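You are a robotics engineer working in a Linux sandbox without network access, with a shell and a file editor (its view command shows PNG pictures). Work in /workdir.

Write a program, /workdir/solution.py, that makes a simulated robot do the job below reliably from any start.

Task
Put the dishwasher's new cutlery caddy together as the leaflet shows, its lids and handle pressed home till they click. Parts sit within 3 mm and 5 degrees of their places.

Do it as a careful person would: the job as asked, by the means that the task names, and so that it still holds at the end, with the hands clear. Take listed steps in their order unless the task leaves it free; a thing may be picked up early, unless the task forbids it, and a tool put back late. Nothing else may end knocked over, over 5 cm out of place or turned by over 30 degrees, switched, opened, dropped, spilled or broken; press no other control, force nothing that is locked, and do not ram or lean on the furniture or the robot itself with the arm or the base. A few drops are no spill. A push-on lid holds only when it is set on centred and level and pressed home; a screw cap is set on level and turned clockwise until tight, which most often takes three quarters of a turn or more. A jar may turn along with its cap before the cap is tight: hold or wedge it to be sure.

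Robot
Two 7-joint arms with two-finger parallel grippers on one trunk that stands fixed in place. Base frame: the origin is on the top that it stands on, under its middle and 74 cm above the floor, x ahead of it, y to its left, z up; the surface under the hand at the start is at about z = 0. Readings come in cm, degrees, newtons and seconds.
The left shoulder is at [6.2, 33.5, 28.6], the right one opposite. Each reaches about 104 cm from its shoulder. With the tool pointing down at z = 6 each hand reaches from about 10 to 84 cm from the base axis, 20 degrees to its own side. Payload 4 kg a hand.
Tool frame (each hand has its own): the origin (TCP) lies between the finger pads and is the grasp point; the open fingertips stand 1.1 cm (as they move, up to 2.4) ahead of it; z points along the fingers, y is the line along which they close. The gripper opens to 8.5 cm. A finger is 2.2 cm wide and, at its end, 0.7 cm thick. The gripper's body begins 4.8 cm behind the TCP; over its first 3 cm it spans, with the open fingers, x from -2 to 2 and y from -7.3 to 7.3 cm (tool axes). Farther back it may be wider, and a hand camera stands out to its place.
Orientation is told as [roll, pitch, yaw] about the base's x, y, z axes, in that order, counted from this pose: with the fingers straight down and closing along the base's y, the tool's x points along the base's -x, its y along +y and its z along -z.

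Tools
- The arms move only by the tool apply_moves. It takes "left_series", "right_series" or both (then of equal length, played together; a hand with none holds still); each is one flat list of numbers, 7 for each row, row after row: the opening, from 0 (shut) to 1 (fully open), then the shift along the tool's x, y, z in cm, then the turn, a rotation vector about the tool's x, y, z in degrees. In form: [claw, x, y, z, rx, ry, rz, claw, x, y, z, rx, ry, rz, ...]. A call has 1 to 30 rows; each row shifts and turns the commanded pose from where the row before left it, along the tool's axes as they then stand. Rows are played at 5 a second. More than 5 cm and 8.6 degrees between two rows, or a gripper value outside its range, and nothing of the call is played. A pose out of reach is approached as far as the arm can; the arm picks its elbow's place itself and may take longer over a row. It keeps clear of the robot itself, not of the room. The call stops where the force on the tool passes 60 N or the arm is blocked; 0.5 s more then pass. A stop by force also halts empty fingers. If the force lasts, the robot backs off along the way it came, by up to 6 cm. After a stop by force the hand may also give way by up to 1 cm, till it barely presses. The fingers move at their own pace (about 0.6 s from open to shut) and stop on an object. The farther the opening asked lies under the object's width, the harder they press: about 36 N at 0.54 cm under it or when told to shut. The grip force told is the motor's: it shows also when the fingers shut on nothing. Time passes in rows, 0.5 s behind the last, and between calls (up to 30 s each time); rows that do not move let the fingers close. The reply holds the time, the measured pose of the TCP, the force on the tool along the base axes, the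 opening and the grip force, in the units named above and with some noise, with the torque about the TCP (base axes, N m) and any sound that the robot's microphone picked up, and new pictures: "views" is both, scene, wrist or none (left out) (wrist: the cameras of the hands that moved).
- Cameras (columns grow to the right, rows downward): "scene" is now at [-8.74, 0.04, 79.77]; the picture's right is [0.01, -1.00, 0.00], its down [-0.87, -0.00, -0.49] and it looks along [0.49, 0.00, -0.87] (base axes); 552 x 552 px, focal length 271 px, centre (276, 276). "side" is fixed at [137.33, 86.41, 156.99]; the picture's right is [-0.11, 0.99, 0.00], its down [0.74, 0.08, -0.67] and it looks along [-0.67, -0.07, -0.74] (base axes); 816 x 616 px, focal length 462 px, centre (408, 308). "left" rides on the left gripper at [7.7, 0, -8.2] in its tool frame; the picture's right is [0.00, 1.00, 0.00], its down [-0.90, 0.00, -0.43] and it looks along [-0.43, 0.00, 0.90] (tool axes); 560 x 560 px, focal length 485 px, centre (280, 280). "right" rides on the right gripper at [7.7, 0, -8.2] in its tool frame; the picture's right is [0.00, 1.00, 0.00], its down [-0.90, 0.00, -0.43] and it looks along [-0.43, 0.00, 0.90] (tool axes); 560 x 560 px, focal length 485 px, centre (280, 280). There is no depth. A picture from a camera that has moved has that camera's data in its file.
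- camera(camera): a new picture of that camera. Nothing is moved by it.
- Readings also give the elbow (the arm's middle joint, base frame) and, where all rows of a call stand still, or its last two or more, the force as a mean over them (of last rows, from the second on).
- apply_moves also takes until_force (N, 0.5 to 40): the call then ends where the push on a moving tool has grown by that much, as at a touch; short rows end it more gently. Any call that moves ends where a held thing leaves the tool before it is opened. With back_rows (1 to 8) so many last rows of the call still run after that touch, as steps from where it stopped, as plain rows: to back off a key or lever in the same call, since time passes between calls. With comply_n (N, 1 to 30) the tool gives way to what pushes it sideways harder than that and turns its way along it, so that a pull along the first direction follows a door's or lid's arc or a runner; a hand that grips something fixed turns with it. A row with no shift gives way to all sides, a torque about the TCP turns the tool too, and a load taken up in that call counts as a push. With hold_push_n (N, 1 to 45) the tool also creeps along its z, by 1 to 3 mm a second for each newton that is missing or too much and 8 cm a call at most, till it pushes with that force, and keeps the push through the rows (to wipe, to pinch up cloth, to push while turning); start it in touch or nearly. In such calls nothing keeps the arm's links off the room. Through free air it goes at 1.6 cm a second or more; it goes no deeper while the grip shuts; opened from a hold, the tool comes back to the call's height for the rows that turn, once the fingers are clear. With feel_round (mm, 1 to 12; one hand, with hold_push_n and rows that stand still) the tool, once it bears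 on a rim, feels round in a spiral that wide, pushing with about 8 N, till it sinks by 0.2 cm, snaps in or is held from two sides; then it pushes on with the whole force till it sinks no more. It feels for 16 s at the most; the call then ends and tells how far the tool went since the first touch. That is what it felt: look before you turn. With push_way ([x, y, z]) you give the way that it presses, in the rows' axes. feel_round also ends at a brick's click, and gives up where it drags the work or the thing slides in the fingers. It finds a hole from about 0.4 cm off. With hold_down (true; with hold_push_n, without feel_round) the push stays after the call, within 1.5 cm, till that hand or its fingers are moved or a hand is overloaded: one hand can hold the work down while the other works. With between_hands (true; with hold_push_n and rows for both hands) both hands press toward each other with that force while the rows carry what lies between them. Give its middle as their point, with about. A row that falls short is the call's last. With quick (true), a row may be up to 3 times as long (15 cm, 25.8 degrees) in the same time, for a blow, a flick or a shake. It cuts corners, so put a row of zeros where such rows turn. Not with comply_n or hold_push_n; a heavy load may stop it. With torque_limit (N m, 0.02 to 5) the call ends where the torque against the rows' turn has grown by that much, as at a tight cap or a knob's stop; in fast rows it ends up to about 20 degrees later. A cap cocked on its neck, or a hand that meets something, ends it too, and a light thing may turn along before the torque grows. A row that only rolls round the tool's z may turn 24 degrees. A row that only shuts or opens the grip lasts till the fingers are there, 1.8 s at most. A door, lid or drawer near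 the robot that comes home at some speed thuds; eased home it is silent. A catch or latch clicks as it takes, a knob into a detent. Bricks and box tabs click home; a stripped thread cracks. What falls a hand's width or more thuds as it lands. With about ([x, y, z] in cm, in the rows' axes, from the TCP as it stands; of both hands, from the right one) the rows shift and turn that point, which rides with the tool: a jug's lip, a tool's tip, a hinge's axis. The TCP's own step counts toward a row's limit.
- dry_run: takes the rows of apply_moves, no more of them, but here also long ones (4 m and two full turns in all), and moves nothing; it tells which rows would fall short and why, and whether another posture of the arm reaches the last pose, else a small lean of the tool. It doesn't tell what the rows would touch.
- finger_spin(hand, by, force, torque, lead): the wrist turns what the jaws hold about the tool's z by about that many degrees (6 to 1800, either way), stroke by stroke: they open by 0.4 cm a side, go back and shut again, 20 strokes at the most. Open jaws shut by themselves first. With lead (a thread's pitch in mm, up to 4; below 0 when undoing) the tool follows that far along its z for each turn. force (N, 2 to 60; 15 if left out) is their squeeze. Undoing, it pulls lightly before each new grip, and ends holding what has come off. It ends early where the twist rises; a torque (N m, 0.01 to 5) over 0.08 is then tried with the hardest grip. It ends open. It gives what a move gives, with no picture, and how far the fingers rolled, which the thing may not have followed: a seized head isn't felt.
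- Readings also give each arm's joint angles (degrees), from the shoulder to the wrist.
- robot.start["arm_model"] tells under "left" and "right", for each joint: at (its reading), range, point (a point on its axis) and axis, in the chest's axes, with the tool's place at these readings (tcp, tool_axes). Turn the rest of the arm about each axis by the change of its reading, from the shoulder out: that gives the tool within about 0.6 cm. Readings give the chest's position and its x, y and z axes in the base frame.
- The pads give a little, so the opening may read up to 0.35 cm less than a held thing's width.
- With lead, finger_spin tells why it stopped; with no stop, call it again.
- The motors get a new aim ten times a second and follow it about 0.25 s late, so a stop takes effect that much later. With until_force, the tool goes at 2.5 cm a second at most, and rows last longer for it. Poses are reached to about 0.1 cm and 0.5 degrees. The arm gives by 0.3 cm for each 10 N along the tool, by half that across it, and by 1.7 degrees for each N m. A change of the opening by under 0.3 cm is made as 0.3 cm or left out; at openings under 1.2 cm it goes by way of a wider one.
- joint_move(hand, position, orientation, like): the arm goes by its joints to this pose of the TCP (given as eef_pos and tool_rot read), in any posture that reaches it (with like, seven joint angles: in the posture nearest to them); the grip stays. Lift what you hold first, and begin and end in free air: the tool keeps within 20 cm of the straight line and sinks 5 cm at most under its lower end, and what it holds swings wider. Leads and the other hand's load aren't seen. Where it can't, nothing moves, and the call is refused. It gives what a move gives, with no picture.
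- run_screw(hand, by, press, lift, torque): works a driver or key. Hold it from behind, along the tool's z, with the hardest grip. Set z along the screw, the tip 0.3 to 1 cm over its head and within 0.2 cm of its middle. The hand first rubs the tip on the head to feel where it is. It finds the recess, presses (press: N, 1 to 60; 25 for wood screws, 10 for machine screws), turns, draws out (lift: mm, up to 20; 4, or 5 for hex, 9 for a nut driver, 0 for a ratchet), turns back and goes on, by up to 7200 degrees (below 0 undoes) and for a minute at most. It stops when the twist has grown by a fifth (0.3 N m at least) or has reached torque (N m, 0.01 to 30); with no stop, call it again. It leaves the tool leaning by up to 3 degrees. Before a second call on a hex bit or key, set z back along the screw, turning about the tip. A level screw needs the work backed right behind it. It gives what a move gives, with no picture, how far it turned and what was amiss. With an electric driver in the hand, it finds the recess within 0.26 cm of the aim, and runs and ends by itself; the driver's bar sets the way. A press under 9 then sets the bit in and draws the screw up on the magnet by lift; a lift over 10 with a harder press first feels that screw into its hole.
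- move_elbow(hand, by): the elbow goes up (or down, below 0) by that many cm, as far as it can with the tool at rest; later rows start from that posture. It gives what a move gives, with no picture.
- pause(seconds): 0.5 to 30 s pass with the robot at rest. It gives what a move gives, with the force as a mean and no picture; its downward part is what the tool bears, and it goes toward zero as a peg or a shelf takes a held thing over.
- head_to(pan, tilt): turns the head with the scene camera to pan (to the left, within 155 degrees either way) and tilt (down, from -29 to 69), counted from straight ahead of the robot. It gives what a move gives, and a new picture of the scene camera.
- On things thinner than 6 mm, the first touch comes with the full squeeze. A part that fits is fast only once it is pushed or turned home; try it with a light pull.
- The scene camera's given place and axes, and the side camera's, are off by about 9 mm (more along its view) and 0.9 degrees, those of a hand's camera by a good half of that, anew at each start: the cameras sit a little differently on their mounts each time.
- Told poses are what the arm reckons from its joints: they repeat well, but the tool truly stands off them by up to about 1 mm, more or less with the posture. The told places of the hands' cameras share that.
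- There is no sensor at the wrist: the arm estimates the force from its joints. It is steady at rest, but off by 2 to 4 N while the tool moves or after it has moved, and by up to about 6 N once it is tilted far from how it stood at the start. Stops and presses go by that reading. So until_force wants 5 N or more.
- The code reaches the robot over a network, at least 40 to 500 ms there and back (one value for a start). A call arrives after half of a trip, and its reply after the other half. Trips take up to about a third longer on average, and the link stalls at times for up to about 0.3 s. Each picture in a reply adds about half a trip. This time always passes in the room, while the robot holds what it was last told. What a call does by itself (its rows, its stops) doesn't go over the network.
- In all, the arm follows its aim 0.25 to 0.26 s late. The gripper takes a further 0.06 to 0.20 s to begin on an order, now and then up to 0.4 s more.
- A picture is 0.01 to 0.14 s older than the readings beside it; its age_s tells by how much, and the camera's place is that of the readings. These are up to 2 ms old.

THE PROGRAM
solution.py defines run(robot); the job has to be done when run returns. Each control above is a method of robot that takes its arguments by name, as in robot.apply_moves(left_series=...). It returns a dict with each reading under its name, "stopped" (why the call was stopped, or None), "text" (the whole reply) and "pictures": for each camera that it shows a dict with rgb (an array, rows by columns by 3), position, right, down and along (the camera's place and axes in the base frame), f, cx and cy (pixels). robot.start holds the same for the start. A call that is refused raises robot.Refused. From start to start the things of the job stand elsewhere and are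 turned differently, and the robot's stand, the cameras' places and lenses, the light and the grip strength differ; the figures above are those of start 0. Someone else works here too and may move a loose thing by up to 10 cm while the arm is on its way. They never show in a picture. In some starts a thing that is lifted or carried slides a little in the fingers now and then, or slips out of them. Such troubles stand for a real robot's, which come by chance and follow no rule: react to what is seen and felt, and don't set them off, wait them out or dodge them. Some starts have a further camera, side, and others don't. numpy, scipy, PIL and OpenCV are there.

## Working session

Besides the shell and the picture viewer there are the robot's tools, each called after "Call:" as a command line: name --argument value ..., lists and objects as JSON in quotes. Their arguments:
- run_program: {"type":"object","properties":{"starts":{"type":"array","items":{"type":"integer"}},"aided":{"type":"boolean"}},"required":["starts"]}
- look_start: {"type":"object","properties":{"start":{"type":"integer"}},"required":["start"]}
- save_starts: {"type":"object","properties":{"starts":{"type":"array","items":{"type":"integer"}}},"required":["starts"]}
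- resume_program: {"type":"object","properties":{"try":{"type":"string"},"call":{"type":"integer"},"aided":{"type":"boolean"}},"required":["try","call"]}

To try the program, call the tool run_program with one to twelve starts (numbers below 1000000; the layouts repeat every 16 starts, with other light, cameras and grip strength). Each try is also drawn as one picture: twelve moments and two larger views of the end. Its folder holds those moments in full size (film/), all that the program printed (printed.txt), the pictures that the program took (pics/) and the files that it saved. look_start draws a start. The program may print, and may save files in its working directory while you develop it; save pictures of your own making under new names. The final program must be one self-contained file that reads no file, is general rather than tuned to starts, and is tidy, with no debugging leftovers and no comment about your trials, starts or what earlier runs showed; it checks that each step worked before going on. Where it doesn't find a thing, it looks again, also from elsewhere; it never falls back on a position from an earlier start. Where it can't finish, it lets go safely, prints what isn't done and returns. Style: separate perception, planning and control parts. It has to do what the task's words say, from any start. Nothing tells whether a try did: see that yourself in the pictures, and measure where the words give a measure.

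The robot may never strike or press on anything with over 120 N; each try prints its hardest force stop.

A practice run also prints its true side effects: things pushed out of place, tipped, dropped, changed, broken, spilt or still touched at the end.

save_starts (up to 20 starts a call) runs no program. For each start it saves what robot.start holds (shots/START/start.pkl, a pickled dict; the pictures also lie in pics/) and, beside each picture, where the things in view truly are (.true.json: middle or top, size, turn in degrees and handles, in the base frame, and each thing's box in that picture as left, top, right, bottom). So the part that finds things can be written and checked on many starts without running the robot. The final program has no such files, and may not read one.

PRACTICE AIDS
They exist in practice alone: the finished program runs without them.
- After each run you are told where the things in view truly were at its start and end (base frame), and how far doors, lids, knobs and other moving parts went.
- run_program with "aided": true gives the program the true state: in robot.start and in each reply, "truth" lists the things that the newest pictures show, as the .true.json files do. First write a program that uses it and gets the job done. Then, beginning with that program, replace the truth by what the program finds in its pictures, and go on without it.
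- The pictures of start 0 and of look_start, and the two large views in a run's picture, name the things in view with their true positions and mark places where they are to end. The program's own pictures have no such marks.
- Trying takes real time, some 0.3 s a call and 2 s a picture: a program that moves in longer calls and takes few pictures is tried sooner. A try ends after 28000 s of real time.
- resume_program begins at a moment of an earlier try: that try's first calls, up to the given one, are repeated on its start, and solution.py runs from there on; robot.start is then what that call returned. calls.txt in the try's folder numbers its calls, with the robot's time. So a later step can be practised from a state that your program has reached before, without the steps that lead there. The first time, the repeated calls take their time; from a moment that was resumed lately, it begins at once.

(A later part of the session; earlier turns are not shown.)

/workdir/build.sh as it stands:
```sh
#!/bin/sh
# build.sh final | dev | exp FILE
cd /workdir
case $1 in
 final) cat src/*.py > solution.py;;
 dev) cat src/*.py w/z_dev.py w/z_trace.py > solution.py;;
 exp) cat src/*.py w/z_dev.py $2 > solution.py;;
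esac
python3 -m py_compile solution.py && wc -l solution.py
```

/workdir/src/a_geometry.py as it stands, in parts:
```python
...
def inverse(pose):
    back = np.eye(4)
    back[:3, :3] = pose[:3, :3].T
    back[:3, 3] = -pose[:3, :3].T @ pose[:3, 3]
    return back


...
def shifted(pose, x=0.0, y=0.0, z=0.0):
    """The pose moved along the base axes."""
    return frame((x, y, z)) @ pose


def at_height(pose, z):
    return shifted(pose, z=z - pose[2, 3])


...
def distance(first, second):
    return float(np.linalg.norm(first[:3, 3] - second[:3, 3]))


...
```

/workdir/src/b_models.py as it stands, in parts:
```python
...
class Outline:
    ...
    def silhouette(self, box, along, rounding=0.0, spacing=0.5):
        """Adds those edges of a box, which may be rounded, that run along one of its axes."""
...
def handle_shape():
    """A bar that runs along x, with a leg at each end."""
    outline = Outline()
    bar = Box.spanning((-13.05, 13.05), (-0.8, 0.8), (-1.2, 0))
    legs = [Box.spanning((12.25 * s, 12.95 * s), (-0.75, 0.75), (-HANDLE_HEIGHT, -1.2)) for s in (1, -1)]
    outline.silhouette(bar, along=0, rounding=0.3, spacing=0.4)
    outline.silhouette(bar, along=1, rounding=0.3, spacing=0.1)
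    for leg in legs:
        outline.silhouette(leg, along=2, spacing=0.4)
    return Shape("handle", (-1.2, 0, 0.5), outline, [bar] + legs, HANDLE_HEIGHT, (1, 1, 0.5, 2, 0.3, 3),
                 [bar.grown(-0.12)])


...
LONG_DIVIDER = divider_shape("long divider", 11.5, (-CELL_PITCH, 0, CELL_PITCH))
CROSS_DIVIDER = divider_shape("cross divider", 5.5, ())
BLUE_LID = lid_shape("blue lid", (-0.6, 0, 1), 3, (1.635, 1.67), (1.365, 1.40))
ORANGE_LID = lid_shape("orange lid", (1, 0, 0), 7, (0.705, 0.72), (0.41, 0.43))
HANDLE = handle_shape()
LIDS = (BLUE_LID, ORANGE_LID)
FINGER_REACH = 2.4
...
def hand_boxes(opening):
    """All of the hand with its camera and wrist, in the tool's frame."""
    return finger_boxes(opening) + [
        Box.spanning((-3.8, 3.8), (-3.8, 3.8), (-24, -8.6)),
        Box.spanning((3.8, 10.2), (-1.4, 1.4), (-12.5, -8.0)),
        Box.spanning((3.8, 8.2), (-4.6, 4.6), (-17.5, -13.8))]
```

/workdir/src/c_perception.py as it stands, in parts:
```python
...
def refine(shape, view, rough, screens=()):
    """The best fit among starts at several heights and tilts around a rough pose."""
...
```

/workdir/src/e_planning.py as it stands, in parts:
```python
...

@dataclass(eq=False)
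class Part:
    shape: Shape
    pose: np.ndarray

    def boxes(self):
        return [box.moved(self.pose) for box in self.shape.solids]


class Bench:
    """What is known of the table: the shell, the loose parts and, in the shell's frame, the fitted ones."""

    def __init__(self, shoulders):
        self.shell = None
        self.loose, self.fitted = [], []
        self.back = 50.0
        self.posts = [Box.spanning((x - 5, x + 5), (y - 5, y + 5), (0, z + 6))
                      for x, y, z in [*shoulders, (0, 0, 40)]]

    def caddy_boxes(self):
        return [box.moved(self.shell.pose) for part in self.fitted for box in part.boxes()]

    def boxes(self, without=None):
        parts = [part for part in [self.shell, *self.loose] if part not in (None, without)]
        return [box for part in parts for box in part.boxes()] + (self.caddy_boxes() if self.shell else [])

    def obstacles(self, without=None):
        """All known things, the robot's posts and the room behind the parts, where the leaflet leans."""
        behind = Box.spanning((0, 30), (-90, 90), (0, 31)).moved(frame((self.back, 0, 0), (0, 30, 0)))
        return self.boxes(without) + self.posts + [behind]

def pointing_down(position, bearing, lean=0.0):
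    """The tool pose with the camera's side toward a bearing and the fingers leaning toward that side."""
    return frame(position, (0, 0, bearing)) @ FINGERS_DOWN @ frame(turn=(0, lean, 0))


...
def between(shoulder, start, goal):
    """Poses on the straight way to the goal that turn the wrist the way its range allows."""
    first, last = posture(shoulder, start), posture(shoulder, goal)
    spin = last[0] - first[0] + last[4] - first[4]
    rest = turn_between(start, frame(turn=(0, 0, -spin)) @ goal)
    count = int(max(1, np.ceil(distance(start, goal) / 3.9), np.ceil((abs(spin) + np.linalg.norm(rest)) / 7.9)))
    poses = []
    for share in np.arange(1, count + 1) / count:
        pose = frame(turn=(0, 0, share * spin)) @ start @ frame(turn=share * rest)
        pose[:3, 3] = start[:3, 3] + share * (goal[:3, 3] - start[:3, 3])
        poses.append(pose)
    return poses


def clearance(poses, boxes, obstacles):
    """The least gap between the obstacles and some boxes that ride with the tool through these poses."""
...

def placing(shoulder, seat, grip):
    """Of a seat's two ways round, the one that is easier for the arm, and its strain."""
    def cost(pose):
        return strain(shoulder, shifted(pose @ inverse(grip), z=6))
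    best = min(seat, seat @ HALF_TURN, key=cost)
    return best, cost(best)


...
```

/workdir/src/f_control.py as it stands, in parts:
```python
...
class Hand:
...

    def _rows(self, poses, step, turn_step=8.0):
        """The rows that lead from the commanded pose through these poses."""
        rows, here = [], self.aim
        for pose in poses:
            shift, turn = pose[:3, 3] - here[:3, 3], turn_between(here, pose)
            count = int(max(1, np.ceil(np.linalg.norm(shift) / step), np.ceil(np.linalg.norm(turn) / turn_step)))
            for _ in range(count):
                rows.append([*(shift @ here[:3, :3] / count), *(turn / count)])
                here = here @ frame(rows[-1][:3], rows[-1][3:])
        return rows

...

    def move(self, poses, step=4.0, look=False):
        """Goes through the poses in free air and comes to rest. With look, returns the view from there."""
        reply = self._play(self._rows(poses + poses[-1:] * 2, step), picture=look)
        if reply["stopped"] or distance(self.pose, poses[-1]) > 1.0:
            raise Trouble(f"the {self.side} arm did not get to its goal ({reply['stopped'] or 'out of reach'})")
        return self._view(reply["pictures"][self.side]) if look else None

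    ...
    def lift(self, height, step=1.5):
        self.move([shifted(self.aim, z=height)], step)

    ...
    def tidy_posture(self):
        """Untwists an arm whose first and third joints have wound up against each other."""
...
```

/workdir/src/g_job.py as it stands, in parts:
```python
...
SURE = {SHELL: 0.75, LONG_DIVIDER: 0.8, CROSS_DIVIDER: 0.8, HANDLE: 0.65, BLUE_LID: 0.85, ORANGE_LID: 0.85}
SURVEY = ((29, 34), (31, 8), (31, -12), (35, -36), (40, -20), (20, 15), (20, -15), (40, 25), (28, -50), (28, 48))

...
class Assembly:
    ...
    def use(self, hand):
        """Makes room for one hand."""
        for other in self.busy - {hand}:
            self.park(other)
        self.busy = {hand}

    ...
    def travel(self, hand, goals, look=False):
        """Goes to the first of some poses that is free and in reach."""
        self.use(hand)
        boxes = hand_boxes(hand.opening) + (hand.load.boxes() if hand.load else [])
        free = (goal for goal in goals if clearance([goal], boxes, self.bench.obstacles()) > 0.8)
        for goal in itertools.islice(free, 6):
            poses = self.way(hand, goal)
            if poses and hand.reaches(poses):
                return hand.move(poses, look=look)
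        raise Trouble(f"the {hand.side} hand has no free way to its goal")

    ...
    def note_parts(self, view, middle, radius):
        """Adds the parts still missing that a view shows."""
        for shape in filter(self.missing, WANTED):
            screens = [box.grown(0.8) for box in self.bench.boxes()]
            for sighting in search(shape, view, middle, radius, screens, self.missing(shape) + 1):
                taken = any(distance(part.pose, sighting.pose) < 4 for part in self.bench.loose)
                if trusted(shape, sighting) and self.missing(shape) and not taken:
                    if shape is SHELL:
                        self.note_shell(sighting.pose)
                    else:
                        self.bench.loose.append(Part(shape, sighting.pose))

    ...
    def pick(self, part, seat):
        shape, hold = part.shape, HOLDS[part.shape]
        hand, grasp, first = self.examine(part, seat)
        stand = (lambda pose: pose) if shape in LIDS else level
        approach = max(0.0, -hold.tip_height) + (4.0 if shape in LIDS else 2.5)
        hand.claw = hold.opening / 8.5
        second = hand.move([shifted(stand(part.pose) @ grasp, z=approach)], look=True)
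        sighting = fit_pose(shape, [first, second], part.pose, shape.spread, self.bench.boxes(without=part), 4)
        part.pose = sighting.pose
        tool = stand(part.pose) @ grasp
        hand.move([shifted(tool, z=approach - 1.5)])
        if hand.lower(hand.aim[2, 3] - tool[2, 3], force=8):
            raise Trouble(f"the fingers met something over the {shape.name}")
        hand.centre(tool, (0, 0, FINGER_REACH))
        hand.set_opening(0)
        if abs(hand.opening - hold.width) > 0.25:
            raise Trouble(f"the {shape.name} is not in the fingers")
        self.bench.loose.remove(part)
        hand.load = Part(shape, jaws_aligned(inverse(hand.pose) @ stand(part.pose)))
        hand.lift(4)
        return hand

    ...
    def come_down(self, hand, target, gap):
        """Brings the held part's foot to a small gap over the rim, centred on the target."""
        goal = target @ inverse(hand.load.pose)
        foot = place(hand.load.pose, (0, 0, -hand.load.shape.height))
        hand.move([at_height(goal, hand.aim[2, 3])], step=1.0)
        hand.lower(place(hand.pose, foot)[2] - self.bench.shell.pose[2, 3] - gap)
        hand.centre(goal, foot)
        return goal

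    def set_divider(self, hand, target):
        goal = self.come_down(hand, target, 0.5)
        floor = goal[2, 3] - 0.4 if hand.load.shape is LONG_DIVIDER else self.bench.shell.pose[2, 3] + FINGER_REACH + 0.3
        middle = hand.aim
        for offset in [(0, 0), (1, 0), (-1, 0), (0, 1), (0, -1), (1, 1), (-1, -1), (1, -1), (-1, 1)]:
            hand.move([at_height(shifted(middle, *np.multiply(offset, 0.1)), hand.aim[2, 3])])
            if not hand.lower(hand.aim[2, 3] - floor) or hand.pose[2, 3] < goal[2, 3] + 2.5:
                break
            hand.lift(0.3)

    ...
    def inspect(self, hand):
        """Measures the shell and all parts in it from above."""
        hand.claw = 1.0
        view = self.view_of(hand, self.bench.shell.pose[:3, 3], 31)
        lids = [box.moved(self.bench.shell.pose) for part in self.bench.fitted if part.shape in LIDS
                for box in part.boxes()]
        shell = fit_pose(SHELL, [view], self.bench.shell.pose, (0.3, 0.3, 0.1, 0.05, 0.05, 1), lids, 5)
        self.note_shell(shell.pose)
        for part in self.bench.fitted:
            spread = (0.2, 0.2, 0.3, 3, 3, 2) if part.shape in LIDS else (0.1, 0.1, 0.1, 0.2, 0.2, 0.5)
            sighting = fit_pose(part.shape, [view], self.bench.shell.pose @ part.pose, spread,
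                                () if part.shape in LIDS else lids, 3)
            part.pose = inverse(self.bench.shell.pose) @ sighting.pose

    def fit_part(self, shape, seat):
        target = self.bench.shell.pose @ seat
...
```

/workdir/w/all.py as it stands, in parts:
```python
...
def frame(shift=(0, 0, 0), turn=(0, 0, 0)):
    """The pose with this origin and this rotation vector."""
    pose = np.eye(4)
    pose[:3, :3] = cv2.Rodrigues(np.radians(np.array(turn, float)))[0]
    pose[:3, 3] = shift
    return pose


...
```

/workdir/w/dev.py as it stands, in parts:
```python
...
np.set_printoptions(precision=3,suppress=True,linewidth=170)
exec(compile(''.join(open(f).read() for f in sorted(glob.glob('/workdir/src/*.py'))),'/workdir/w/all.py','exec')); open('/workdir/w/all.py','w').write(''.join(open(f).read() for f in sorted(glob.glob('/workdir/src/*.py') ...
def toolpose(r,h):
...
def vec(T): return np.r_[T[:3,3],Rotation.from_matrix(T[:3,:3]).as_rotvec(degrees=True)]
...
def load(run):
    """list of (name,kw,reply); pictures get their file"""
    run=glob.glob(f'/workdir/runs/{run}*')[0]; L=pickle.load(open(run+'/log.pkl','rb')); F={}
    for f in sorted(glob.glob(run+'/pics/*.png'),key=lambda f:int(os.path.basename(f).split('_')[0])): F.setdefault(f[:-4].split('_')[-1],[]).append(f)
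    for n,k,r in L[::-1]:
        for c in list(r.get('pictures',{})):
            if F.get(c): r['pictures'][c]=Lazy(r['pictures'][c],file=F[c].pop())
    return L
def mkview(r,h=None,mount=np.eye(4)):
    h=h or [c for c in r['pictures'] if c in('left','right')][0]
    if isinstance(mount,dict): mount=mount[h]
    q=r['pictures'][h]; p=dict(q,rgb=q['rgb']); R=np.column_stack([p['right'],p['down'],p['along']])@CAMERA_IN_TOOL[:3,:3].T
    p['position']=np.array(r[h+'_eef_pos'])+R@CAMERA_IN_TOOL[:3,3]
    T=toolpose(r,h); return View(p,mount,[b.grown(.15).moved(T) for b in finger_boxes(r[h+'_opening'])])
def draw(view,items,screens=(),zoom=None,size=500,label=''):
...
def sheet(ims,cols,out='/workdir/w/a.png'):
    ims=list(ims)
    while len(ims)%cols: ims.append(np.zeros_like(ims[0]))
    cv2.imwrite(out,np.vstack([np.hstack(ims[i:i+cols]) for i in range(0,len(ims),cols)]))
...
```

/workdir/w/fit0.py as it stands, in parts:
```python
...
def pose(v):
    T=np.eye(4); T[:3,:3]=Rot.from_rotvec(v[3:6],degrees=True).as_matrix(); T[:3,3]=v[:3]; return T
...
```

```bash
cd /workdir; cat runs/011_start1/trace.txt | cut -c1-220
```

```text
      #3 refine long divider 0.78/101 at[41.63 12.52 9.89] h179.7 t0.2
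      #3 refine cross divider 0.75/118 at[35.66 11.92 8.79] h-0.3 t0.4
      #3 refine blue lid 0.99/230 at[32.22 35.30 1.11] h-0.0 t0.7
      #3 refine blue lid 0.99/226 at[22.09 38.12 1.03] h87.7 t0.1
      #3 refine blue lid 0.98/226 at[40.14 39.30 1.20] h158.5 t0.4
      #3 refine blue lid 0.99/226 at[36.91 26.58 1.19] h172.2 t0.1
      #5 refine shell 0.98/408 at[36.39 0.67 9.93] h-0.0 t0.4
      #5 refine shell 0.71/380 at[36.39 -1.77 10.03] h-0.0 t0.5
      #5 refine long divider 0.64/175 at[46.46 6.07 9.80] h90.0 t0.1
      #5 refine long divider 0.64/172 at[46.47 8.20 9.76] h90.0 t0.6
      #5 refine handle 0.67/166 at[31.66 3.41 12.55] h90.0 t1.2
      #5 refine handle 0.75/159 at[31.70 -1.11 12.42] h90.0 t2.6
      #5 refine orange lid 0.99/291 at[24.03 7.26 1.00] h37.5 t0.1
      #5 refine orange lid 0.98/171 at[12.39 -10.30 0.12] h41.5 t0.6
      #8 refine long divider 0.79/179 at[29.29 0.19 9.89] h89.7 t2.1
      #8 refine long divider 0.77/160 at[36.74 -21.66 9.93] h89.6 t0.5
      #8 refine cross divider 0.81/118 at[25.44 -28.16 10.20] h0.1 t0.5
      #8 refine cross divider 0.84/118 at[25.50 -18.62 10.40] h-0.1 t1.0
      #8 refine cross divider 0.80/118 at[36.69 -21.70 10.24] h89.6 t0.3
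      #8 refine cross divider 0.72/113 at[36.70 -27.40 9.89] h89.6 t0.1
      #10 refine long divider 0.88/212 at[37.49 -26.97 10.72] h89.7 t3.4
      #10 refine long divider 0.61/212 at[37.44 -32.93 10.98] h89.7 t2.3
      #10 refine cross divider 0.97/118 at[26.20 -36.61 10.25] h-0.4 t0.8
      #13 refine shell 0.98/414 at[36.09 -0.82 9.92] h-0.1 t0.4
      #15 refine shell 0.98/406 at[35.33 -0.52 10.14] h-0.1 t0.3
      #17 refine shell 0.98/414 at[35.30 0.35 10.31] h-0.2 t0.2
      #19 refine shell 0.98/414 at[36.01 0.73 10.15] h-0.1 t0.3
      #21 refine shell 0.98/414 at[36.68 0.33 9.94] h0.0 t0.5
   mount [-0.43 -0.52 -0.46 0.25 0.31 -0.11] shell [36.04 -0.09 10.33 0.00 0.00 0.11] misfit 0.59 5
      #25 refine shell 0.96/414 at[35.22 0.53 10.99] h-0.2 t1.1
      #27 refine shell 0.96/414 at[35.30 -0.44 11.15] h-0.1 t1.1
      #29 refine shell 0.97/413 at[36.19 -0.64 11.27] h-0.0 t1.3
      #31 refine shell 0.97/414 at[36.71 -0.38 11.15] h-0.1 t1.2
      #33 refine shell 0.97/414 at[36.84 0.38 10.96] h-0.2 t1.1
   mount [-0.39 -0.23 0.54 1.08 -0.33 -0.30] shell [35.99 -0.01 10.35 0.00 0.00 0.05] misfit 0.49 5
== long divider [0.00 0.00 -0.05] # 33 t 122.4
      #35 refine long divider 0.87/212 at[37.67 -28.03 9.92] h90.1 t1.9
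      #36 fit long divider 0.87/350 d[-0.00 -0.00 -0.05 -0.13 0.11 0.00] at[37.67 -28.04 9.86]
   #38 t=135.5 lower(4.40,8) free r [37.72 -28.03 8.89] rot[0.0, -0.2, -90.2] F[-1.0 1.1 -1.8] o=2.22
   #38 t=135.5 centre err[0.05 -0.00] rot[0.0 -0.2 0.3] r [37.72 -28.03 8.89] rot[0.0, -0.2, -90.2] F[-1.0 1.1 -1.8] o=2.22
   #39 t=137.0 opening(0.0) r [37.83 -27.99 8.92] rot[0.4, -0.2, -90.1] F[1.8 0.6 -1.1] o=0.39
   #40 t=139.1 lift(4.0) r [37.74 -28.03 12.88] rot[0.0, -0.2, -90.2] F[-0.2 0.5 -0.6] o=0.39 | true [37.7, -28.0, 9.3] yaw -90.0 tilt 0 rel [0.04 -0.04 3.58]
      grip [-0.05 0.00 -0.94 -0.00 0.20 0.00] [-137.2, -24.0, -131.0, 123.3, -26.2, 43.4, 113.1]
      #42 fit shell 0.95/193 d[-0.01 -0.00 -0.02 -0.03 -0.00 -0.01] at[35.98 -0.01 10.33]
   #42 t=143.4 hover r [35.99 0.11 21.46] rot[0.0, -0.2, -90.2] F[0.5 0.7 -0.2] o=0.39 | true [36.0, 0.1, 17.9] yaw -90.0 tilt 0 rel [0.00 0.01 3.56]
      grip [-0.05 0.00 -0.94 -0.00 0.20 0.00] [-104.7, -29.7, -133.9, 93.1, -22.6, 67.1, 65.8]
   #44 t=147.4 lower(2.49,6) free r [36.04 0.07 18.95] rot[0.0, -0.3, -90.2] F[-0.3 -0.1 -1.3] o=0.39 | true [36.0, 0.0, 15.4] yaw -90.0 tilt 0 rel [-0.05 -0.04 3.55]
   #45 t=149.1 centre err[-0.05 0.04] rot[0.0 0.0 0.2] r [35.93 0.07 19.00] rot[0.0, -0.2, -90.2] F[0.0 0.0 -1.1] o=0.39 | true [35.9, 0.1, 15.4] yaw -90.0 tilt 0 rel [0.04 -0.03 3.60]
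   #47 t=156.2 lower(10.09,6) HIT r [35.96 0.02 9.30] rot[0.0, -0.2, -90.2] F[-1.0 0.7 -1.5] o=0.39 | true [36.0, 0.0, 5.7] yaw -90.0 tilt 0 rel [-0.01 0.04 3.60]
   #49 t=158.8 opening(2.2) r [35.96 0.02 9.30] rot[0.0, -0.2, -90.2] F[-1.2 0.9 -1.1] o=2.18 | true [36.0, 0.0, 5.7] yaw -90.0 tilt 0 rel [-0.01 0.04 3.60]
   #50 t=161.2 lift(7.0) r [35.96 0.04 16.29] rot[0.0, -0.2, -90.2] F[0.8 -0.2 -1.2] o=2.18
      #52 fit shell 0.96/407 d[-0.01 -0.02 0.04 -0.01 0.00 -0.02] at[35.97 -0.03 10.37]
      #52 fit long divider 0.94/212 d[0.02 0.01 -0.09 0.35 0.00 -0.13] at[35.96 -0.01 10.23]
      fitted long divider [-0.01 0.02 -0.14 0.27 0.28 89.87]
== cross divider [0.00 0.00 -0.05] # 52 t 167.6
      #55 refine cross divider 0.89/118 at[26.53 -19.27 9.90] h0.3 t2.3
      #56 fit cross divider 0.83/236 d[-0.00 0.01 0.01 0.18 -0.09 -0.10] at[26.53 -19.26 9.91]
   #58 t=187.2 lower(4.40,8) free l [26.55 -19.36 8.94] rot[0.1, 0.3, -179.7] F[0.8 -0.2 0.9] o=2.18
   #59 t=188.9 centre err[0.04 -0.01] rot[-0.1 0.3 -0.1] l [26.56 -19.26 8.94] rot[0.1, 0.3, -179.7] F[1.2 0.2 0.7] o=2.18
   #60 t=190.6 opening(0.0) l [26.54 -19.41 8.94] rot[0.6, 0.3, -179.9] F[1.1 -1.6 0.8] o=0.39
   #61 t=192.5 lift(4.0) l [26.52 -19.27 12.92] rot[0.1, 0.3, -179.7] F[1.4 1.5 -0.9] o=0.39 | true [26.4, -19.2, 9.3] yaw -90.0 tilt 0 rel [-0.14 -0.08 3.62]
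      grip [-0.01 0.00 -0.97 -0.00 -0.30 -0.00] [50.6, 48.1, -35.0, 75.6, 28.4, 64.7, -88.9]
      #63 fit shell 0.98/271 d[0.04 -0.07 -0.02 -0.03 0.00 -0.02] at[36.01 -0.10 10.35]
   #63 t=196.5 hover l [35.92 -0.07 21.58] rot[0.1, 0.3, -179.7] F[0.2 1.3 0.1] o=0.39 | true [35.8, 0.0, 17.9] yaw -90.0 tilt 0 rel [-0.14 -0.08 3.68]
      grip [-0.01 0.00 -0.97 -0.00 -0.30 -0.00] [20.5, 29.2, -41.2, 93.5, 21.1, 64.9, -67.4]
   #65 t=200.8 lower(2.55,6) free l [36.06 -0.21 18.93] rot[0.1, 0.3, -179.7] F[0.0 1.2 1.1] o=0.39 | true [36.0, -0.2, 15.3] yaw -90.0 tilt 0 rel [-0.08 -0.02 3.63]
   #68 t=205.8 centre err[0.07 -0.00] rot[-0.1 0.0 -0.3] l [36.09 -0.09 18.88] rot[0.1, 0.3, -179.7] F[0.2 0.5 1.6] o=0.39 | true [36.0, 0.0, 15.3] yaw -90.0 tilt 0 rel [-0.11 -0.10 3.58]
   #70 t=210.7 lower(5.89,6) free l [36.06 -0.11 13.03] rot[0.1, 0.3, -179.8] F[1.5 1.7 1.5] o=0.39 | true [36.0, 0.0, 9.4] yaw -90.0 tilt 0 rel [-0.08 -0.12 3.63]
   #72 t=213.4 opening(2.2) l [36.08 -0.09 13.04] rot[0.1, 0.3, 179.8] F[1.8 1.5 2.2] o=2.18 | true [36.0, 0.0, 5.7] yaw -90.0 tilt 0 rel [-0.12 -0.10 7.34]
   #73 t=215.9 lift(7.0) l [36.09 -0.12 20.10] rot[0.1, 0.3, 179.8] F[0.9 0.4 0.2] o=2.18
      #75 fit shell 0.98/414 d[0.03 0.01 0.03 -0.01 -0.00 0.10] at[36.05 -0.09 10.38]
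      #75 fit long divider 0.96/176 d[0.00 0.00 0.02 -0.00 0.01 -0.01] at[36.03 -0.07 10.27]
      #75 fit cross divider 0.81/118 d[-0.02 0.04 -0.03 0.26 0.00 -0.29] at[36.02 -0.05 10.31]
      fitted long divider [-0.02 0.02 -0.12 0.27 0.28 89.86]
      fitted cross divider [-0.02 0.04 -0.08 0.26 0.00 -0.29]
== cross divider [0.00 5.90 -0.05] # 75 t 222.2
      #77 refine cross divider 0.95/118 at[26.50 -28.75 9.81] h0.2 t2.2
      #78 fit cross divider 0.85/236 d[0.00 -0.01 0.07 0.13 0.04 -0.14] at[26.50 -28.76 9.87]
   #80 t=236.0 lower(4.40,8) free l [26.59 -28.80 8.83] rot[0.1, 0.0, 179.9] F[-1.5 0.2 0.7] o=2.22
   #81 t=237.6 centre err[-0.02 -0.05] rot[-0.2 -0.0 0.2] l [26.48 -28.80 8.90] rot[0.2, 0.0, 179.9] F[-1.3 -0.1 0.8] o=2.22
   #82 t=239.3 opening(0.0) l [26.46 -28.92 8.89] rot[0.5, 0.0, 179.9] F[-1.0 -2.7 1.6] o=0.39
   #83 t=241.4 lift(4.0) l [26.48 -28.86 12.89] rot[0.2, 0.0, 179.9] F[1.3 -0.7 1.6] o=0.39 | true [26.5, -28.8, 9.3] yaw -90.0 tilt 0 rel [0.02 -0.07 3.59]
      grip [0.04 0.00 -0.98 -0.00 0.00 0.00] [60.9, 59.2, -31.1, 48.9, 27.0, 77.3, -84.3]
      #85 fit shell 0.96/235 d[0.01 0.03 -0.02 -0.01 -0.01 -0.10] at[36.06 -0.06 10.36]
   #85 t=246.4 hover l [36.08 5.81 21.50] rot[0.2, 0.1, 179.8] F[1.0 1.2 2.2] o=0.39 | true [36.1, 5.8, 17.9] yaw -90.0 tilt 0 rel [0.01 -0.00 3.60]
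      grip [0.04 0.00 -0.98 -0.00 0.00 0.00] [14.3, 23.2, -38.0, 101.0, 16.1, 61.1, -57.8]
   #87 t=250.5 lower(2.53,6) free l [36.07 5.79 18.92] rot[0.1, 0.0, 179.8] F[0.9 1.0 0.9] o=0.39 | true [36.1, 5.8, 15.4] yaw -90.0 tilt 0 rel [0.03 -0.02 3.52]
   #89 t=254.1 centre err[-0.00 0.04] rot[-0.2 0.1 0.2] l [36.00 5.91 18.97] rot[0.2, 0.1, 179.8] F[1.4 2.0 1.1] o=0.39 | true [36.0, 5.9, 15.4] yaw -90.0 tilt 0 rel [-0.01 -0.00 3.57]
   #91 t=259.3 lower(5.91,6) free l [36.00 5.90 13.06] rot[0.2, 0.0, 179.8] F[0.7 2.0 -0.3] o=0.39 | true [36.0, 6.0, 9.5] yaw -90.0 tilt 0 rel [-0.00 -0.11 3.56]
   #93 t=261.9 opening(2.2) l [36.00 5.91 13.08] rot[0.2, 0.1, 179.8] F[0.8 2.2 0.1] o=2.18 | true [36.0, 5.9, 5.7] yaw -90.0 tilt 0 rel [-0.01 -0.02 7.38]
   #94 t=264.5 lift(7.0) l [35.96 5.92 20.14] rot[0.2, 0.1, 179.8] F[0.1 0.9 0.6] o=2.18
      #96 fit shell 0.98/414 d[-0.02 0.00 0.01 -0.01 -0.00 0.09] at[36.04 -0.05 10.37]
      #96 fit long divider 0.94/176 d[-0.02 -0.00 -0.01 0.00 -0.02 -0.01] at[36.03 -0.05 10.24]
      #96 fit cross divider 0.89/118 d[0.00 -0.01 -0.01 0.30 0.00 -0.03] at[36.02 -0.02 10.28]
      #96 fit cross divider 0.84/118 d[0.02 0.06 -0.05 0.11 0.03 -0.13] at[36.05 5.91 10.27]
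      fitted long divider [-0.01 0.01 -0.13 0.28 0.27 89.86]
      fitted cross divider [-0.02 0.03 -0.09 0.56 0.00 -0.32]
      fitted cross divider [0.02 5.96 -0.10 0.11 0.03 -0.13]
== cross divider [0.00 -5.90 -0.05] # 96 t 270.6
Traceback (most recent call last):
  File "solution.py", line 1096, in run
    try: (experiment if 'experiment' in globals() else _run)(REC)
         ~~~~~~~~~~~~~~~~~~~~~~~~~~~~~~~~~~~~~~~~~~~~~~~~~~~^^^^^
  File "solution.py", line 1053, in run
    Assembly(robot).run()
    ~~~~~~~~~~~~~~~~~~~^^
  File "solution.py", line 1048, in run
    self.fit_part(shape, seat)
    ~~~~~~~~~~~~~^^^^^^^^^^^^^
  File "solution.py", line 1129, in _fit_part
    def _fit_part(s,shape,seat): print('==',shape.name,fmt(seat[:3,3]),'#',REC.n,'t',REC.last.get('t')); return _fp(s,shape,seat)
                                                                                                                ~~~^^^^^^^^^^^^^^
  File "solution.py", line 1031, in fit_part
    hand = self.pick(part, seat)
  File "solution.py", line 1104, in g
    try: r=f(*a,**k)
           ~^^^^^^^^
  File "solution.py", line 931, in pick
    hand, grasp, first = self.examine(part, seat)
                         ~~~~~~~~~~~~^^^^^^^^^^^^
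  File "solution.py", line 919, in examine
    raise Trouble(f"the {part.shape.name} is out of reach")
<run_path>.Trouble: the cross divider is out of reach
```

```bash
cd /workdir; ls -ld --time-style=full-iso runs/010*/log.pkl runs/011*/log.pkl | cut -c30-; nproc
```

```text
65 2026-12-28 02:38:40.766243210 +0000 runs/010_start0/log.pkl
09 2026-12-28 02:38:15.468174789 +0000 runs/010_start11/log.pkl
82 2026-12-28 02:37:58.180920532 +0000 runs/010_start13/log.pkl
15 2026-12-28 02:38:18.544838485 +0000 runs/010_start14/log.pkl
72 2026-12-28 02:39:01.014242301 +0000 runs/010_start15/log.pkl
20 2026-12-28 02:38:25.889617345 +0000 runs/010_start2/log.pkl
47 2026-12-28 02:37:38.996293583 +0000 runs/010_start3/log.pkl
86 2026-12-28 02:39:01.317749420 +0000 runs/010_start4/log.pkl
76 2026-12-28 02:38:07.840574360 +0000 runs/010_start5/log.pkl
04 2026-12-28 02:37:38.438374198 +0000 runs/010_start6/log.pkl
49 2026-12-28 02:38:24.442240473 +0000 runs/010_start8/log.pkl
48 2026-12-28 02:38:49.930518658 +0000 runs/010_start9/log.pkl
47 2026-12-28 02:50:19.022211852 +0000 runs/011_start1/log.pkl
2
```

```bash
cd /workdir; cat > w/t4.py <<'E'
exec(open('/workdir/w/dev.py').read())
L=load('011_start1'); M=dict(zip(('left','right'),pickle.load(open('runs/011_start1/state1.pkl','rb'))['mounts'])); ims=[]
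for i in (8,10,35):
    v=mkview(L[i][2],mount=M); H=frame((45,-26,11),(0,0,90))
    s=refine(HANDLE,v,H); print(i,vec(s.pose),s.support,s.points); ims.append(draw(v,[(HANDLE,s.pose)],size=620))
for i in (35,36,55):
    v=mkview(L[i][2],mount=M); sh,H=(LONG_DIVIDER,frame((37.7,-28,9.9),(0,0,90))) if i<50 else (CROSS_DIVIDER,frame((26.5,-19.3,9.9)))
    s=refine(sh,v,H); print(i,vec(s.pose),s.support,s.points); ims.append(draw(v,[(sh,s.pose)],size=620))
sheet(ims,3)
E
python3 w/t4.py
```

```text
8 [ 45.146 -26.05   10.503   0.102  -0.029  90.071] 0.8308210640892915 136
10 [ 45.01  -26.07   10.995   1.898   2.229  89.993] 0.7756796922475198 147
35 [ 44.95  -26.059  11.036   0.337   0.003  90.149] 0.6924138113762005 225
35 [ 37.669 -28.037   9.907  -1.571  -1.426  90.058] 0.8668172007317956 212
36 [ 37.673 -27.998   9.91   -0.141  -0.086  90.071] 0.8561967921082373 154
55 [ 26.524 -19.268   9.879  -2.352   0.041   0.288] 0.8903279173401414 118
```

View /workdir/w/a.png

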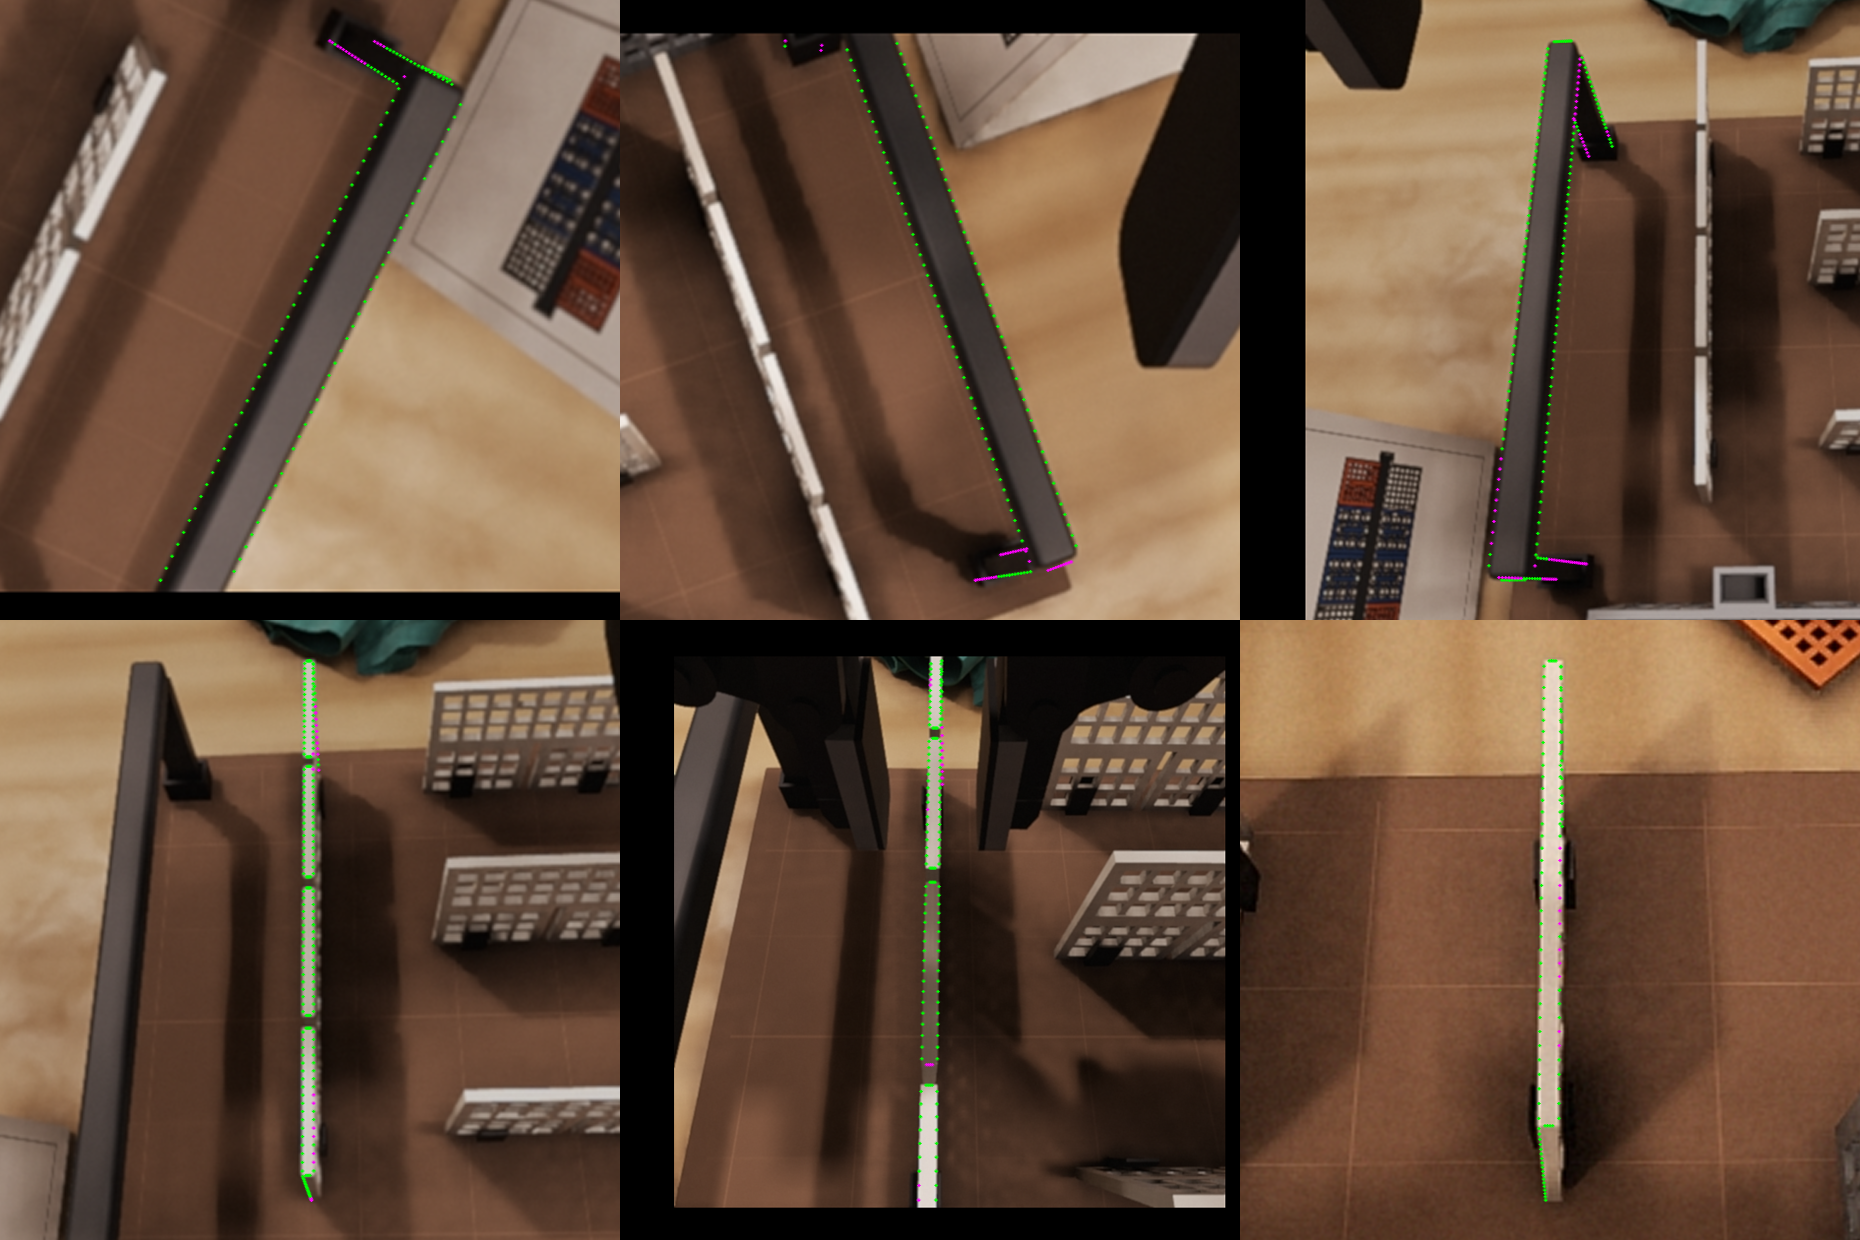

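```bash
cd /workdir; python3 - <<'E'
def sub(f,a,b,n=1):
    s=open(f).read(); assert a in s,(f,a); open(f,'w').write(s.replace(a,b) if n==0 else s.replace(a,b,n))
P='src/e_planning.py'; J='src/g_job.py'
s=open(P).read(); a=s.index('@dataclass\nclass Hold'); b=s.index('def placing')
s=s[:a]+'''@dataclass
class Hold:
    """How a kind of part is held. Heights are in the part's frame."""
    width: float
    opening: float      # of the fingers as they come and go
    top: float          # where the gripped stretch begins
    tips: float         # how far down the fingers reach
    range_: float       # from how far it is looked at


HOLDS = {
    LONG_DIVIDER: Hold(0.4, 2.2, 0, -3.4, 33),
    CROSS_DIVIDER: Hold(0.4, 2.2, 0, -3.4, 26),
    BLUE_LID: Hold(0.5, 2.0, 1.5, 0.2, 23),
    ORANGE_LID: Hold(0.5, 2.0, 1.5, 0.2, 23),
    HANDLE: Hold(1.6, 4.0, 0, -2.9, 35),
}


def grasps(shape):
    """Tool poses in a part's frame, each with what its lean costs."""
    hold = HOLDS[shape]
    middle = (hold.top + hold.tips) / 2
    for lean, bearing in itertools.product(range(-30, 31, 6), (0, 180)):
        slant = np.radians(abs(lean))
        beyond = (middle - hold.tips - 1.1 * np.sin(slant)) / np.cos(slant)
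        yield (lean / 15) ** 2, pointing_down((0, 0, middle), bearing, lean) @ frame((0, 0, beyond - FINGER_REACH))


'''+s[b:]
open(P,'w').write(s)
sub('src/b_models.py','outline.silhouette(leg, along=2, spacing=0.4)','outline.silhouette(leg, along=2, spacing=0.8)')
sub(J,'''                taken = any(distance(part.pose, sighting.pose) < 4 for part in self.bench.loose)
''','''                taken = (any(distance(part.pose, sighting.pose) < 4 for part in self.bench.loose)
                         or clearance([sighting.pose], shape.solids, self.bench.boxes()) < -0.6)
''')
sub(J,'((29, 34), (31, 8), (31, -12), (35, -36), (40, -20),','((29, 34), (31, 8), (33, -34), (31, -14), (40, -25),')
sub(J,'approach = max(0.0, -hold.tip_height) + (4.0 if shape in LIDS else 2.5)','approach = hold.top - hold.tips + 2.5')
sub(J,'''self.bench.shell.pose[2, 3] + FINGER_REACH + 0.3''','''goal[2, 3] + 0.4 - HOLDS[CROSS_DIVIDER].tips''')
sub(J,'''        hand.move([shifted(tool, z=approach - 1.5)])
''','''        hand.move([shifted(tool, z=approach - 1.5)], rest=False)
''')
sub(J,'''        hand.move([at_height(goal, hand.aim[2, 3])], step=1.0)
''','''        hand.move([at_height(goal, hand.aim[2, 3])], step=1.0, rest=False)
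''')
sub(J,'''            hand.move([at_height(shifted(middle, *np.multiply(offset, 0.1)), hand.aim[2, 3])])
''','''            if any(offset):
                hand.move([at_height(shifted(middle, *np.multiply(offset, 0.1)), hand.aim[2, 3])])
''')
sub(J,'''        self.use(hand)
        boxes = hand_boxes(hand.opening) + (hand.load.boxes() if hand.load else [])
        free''','''        self.use(hand)
        boxes = hand_boxes(hand.opening) + (hand.load.boxes() if hand.load else [])
        free''')
sub(J,'''            part.pose = inverse(self.bench.shell.pose) @ sighting.pose
''','''            part.pose = inverse(self.bench.shell.pose) @ sighting.pose
        hand.tidy_posture()
''')
C='src/f_control.py'
sub(C,'def move(self, poses, step=4.0, look=False):','def move(self, poses, step=4.9, look=False, rest=True):')
sub(C,'poses + poses[-1:] * 2, step','poses + poses[-1:] * (2 if look else int(rest)), step')
sub(C,'turn_step=8.0','turn_step=8.5')
sub(P,'/ 3.9), np.ceil((abs(spin) + np.linalg.norm(rest)) / 7.9)','/ 4.8), np.ceil((abs(spin) + np.linalg.norm(rest)) / 8.4)')
sub(C,'self.move([shifted(self.aim, z=height)], step)','self.move([shifted(self.aim, z=height)], step, rest=False)')
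E
cat > w/sub.py <<'E'
def sub(f,a,b,n=1):
    f='/workdir/src/'+f if '/' not in f else f
    s=open(f).read(); assert a in s,(f,a); open(f,'w').write(s.replace(a,b) if n==0 else s.replace(a,b,n))
def cut(f,a,b,new):
    f='/workdir/src/'+f if '/' not in f else f
    s=open(f).read(); i=s.index(a); j=s.index(b,i) if b else len(s); open(f,'w').write(s[:i]+new+s[j:])
A,B,C,P,K,J='a_geometry.py','b_models.py','c_perception.py','e_planning.py','f_control.py','g_job.py'
E
./build.sh dev
```

```text
1135 solution.py
```

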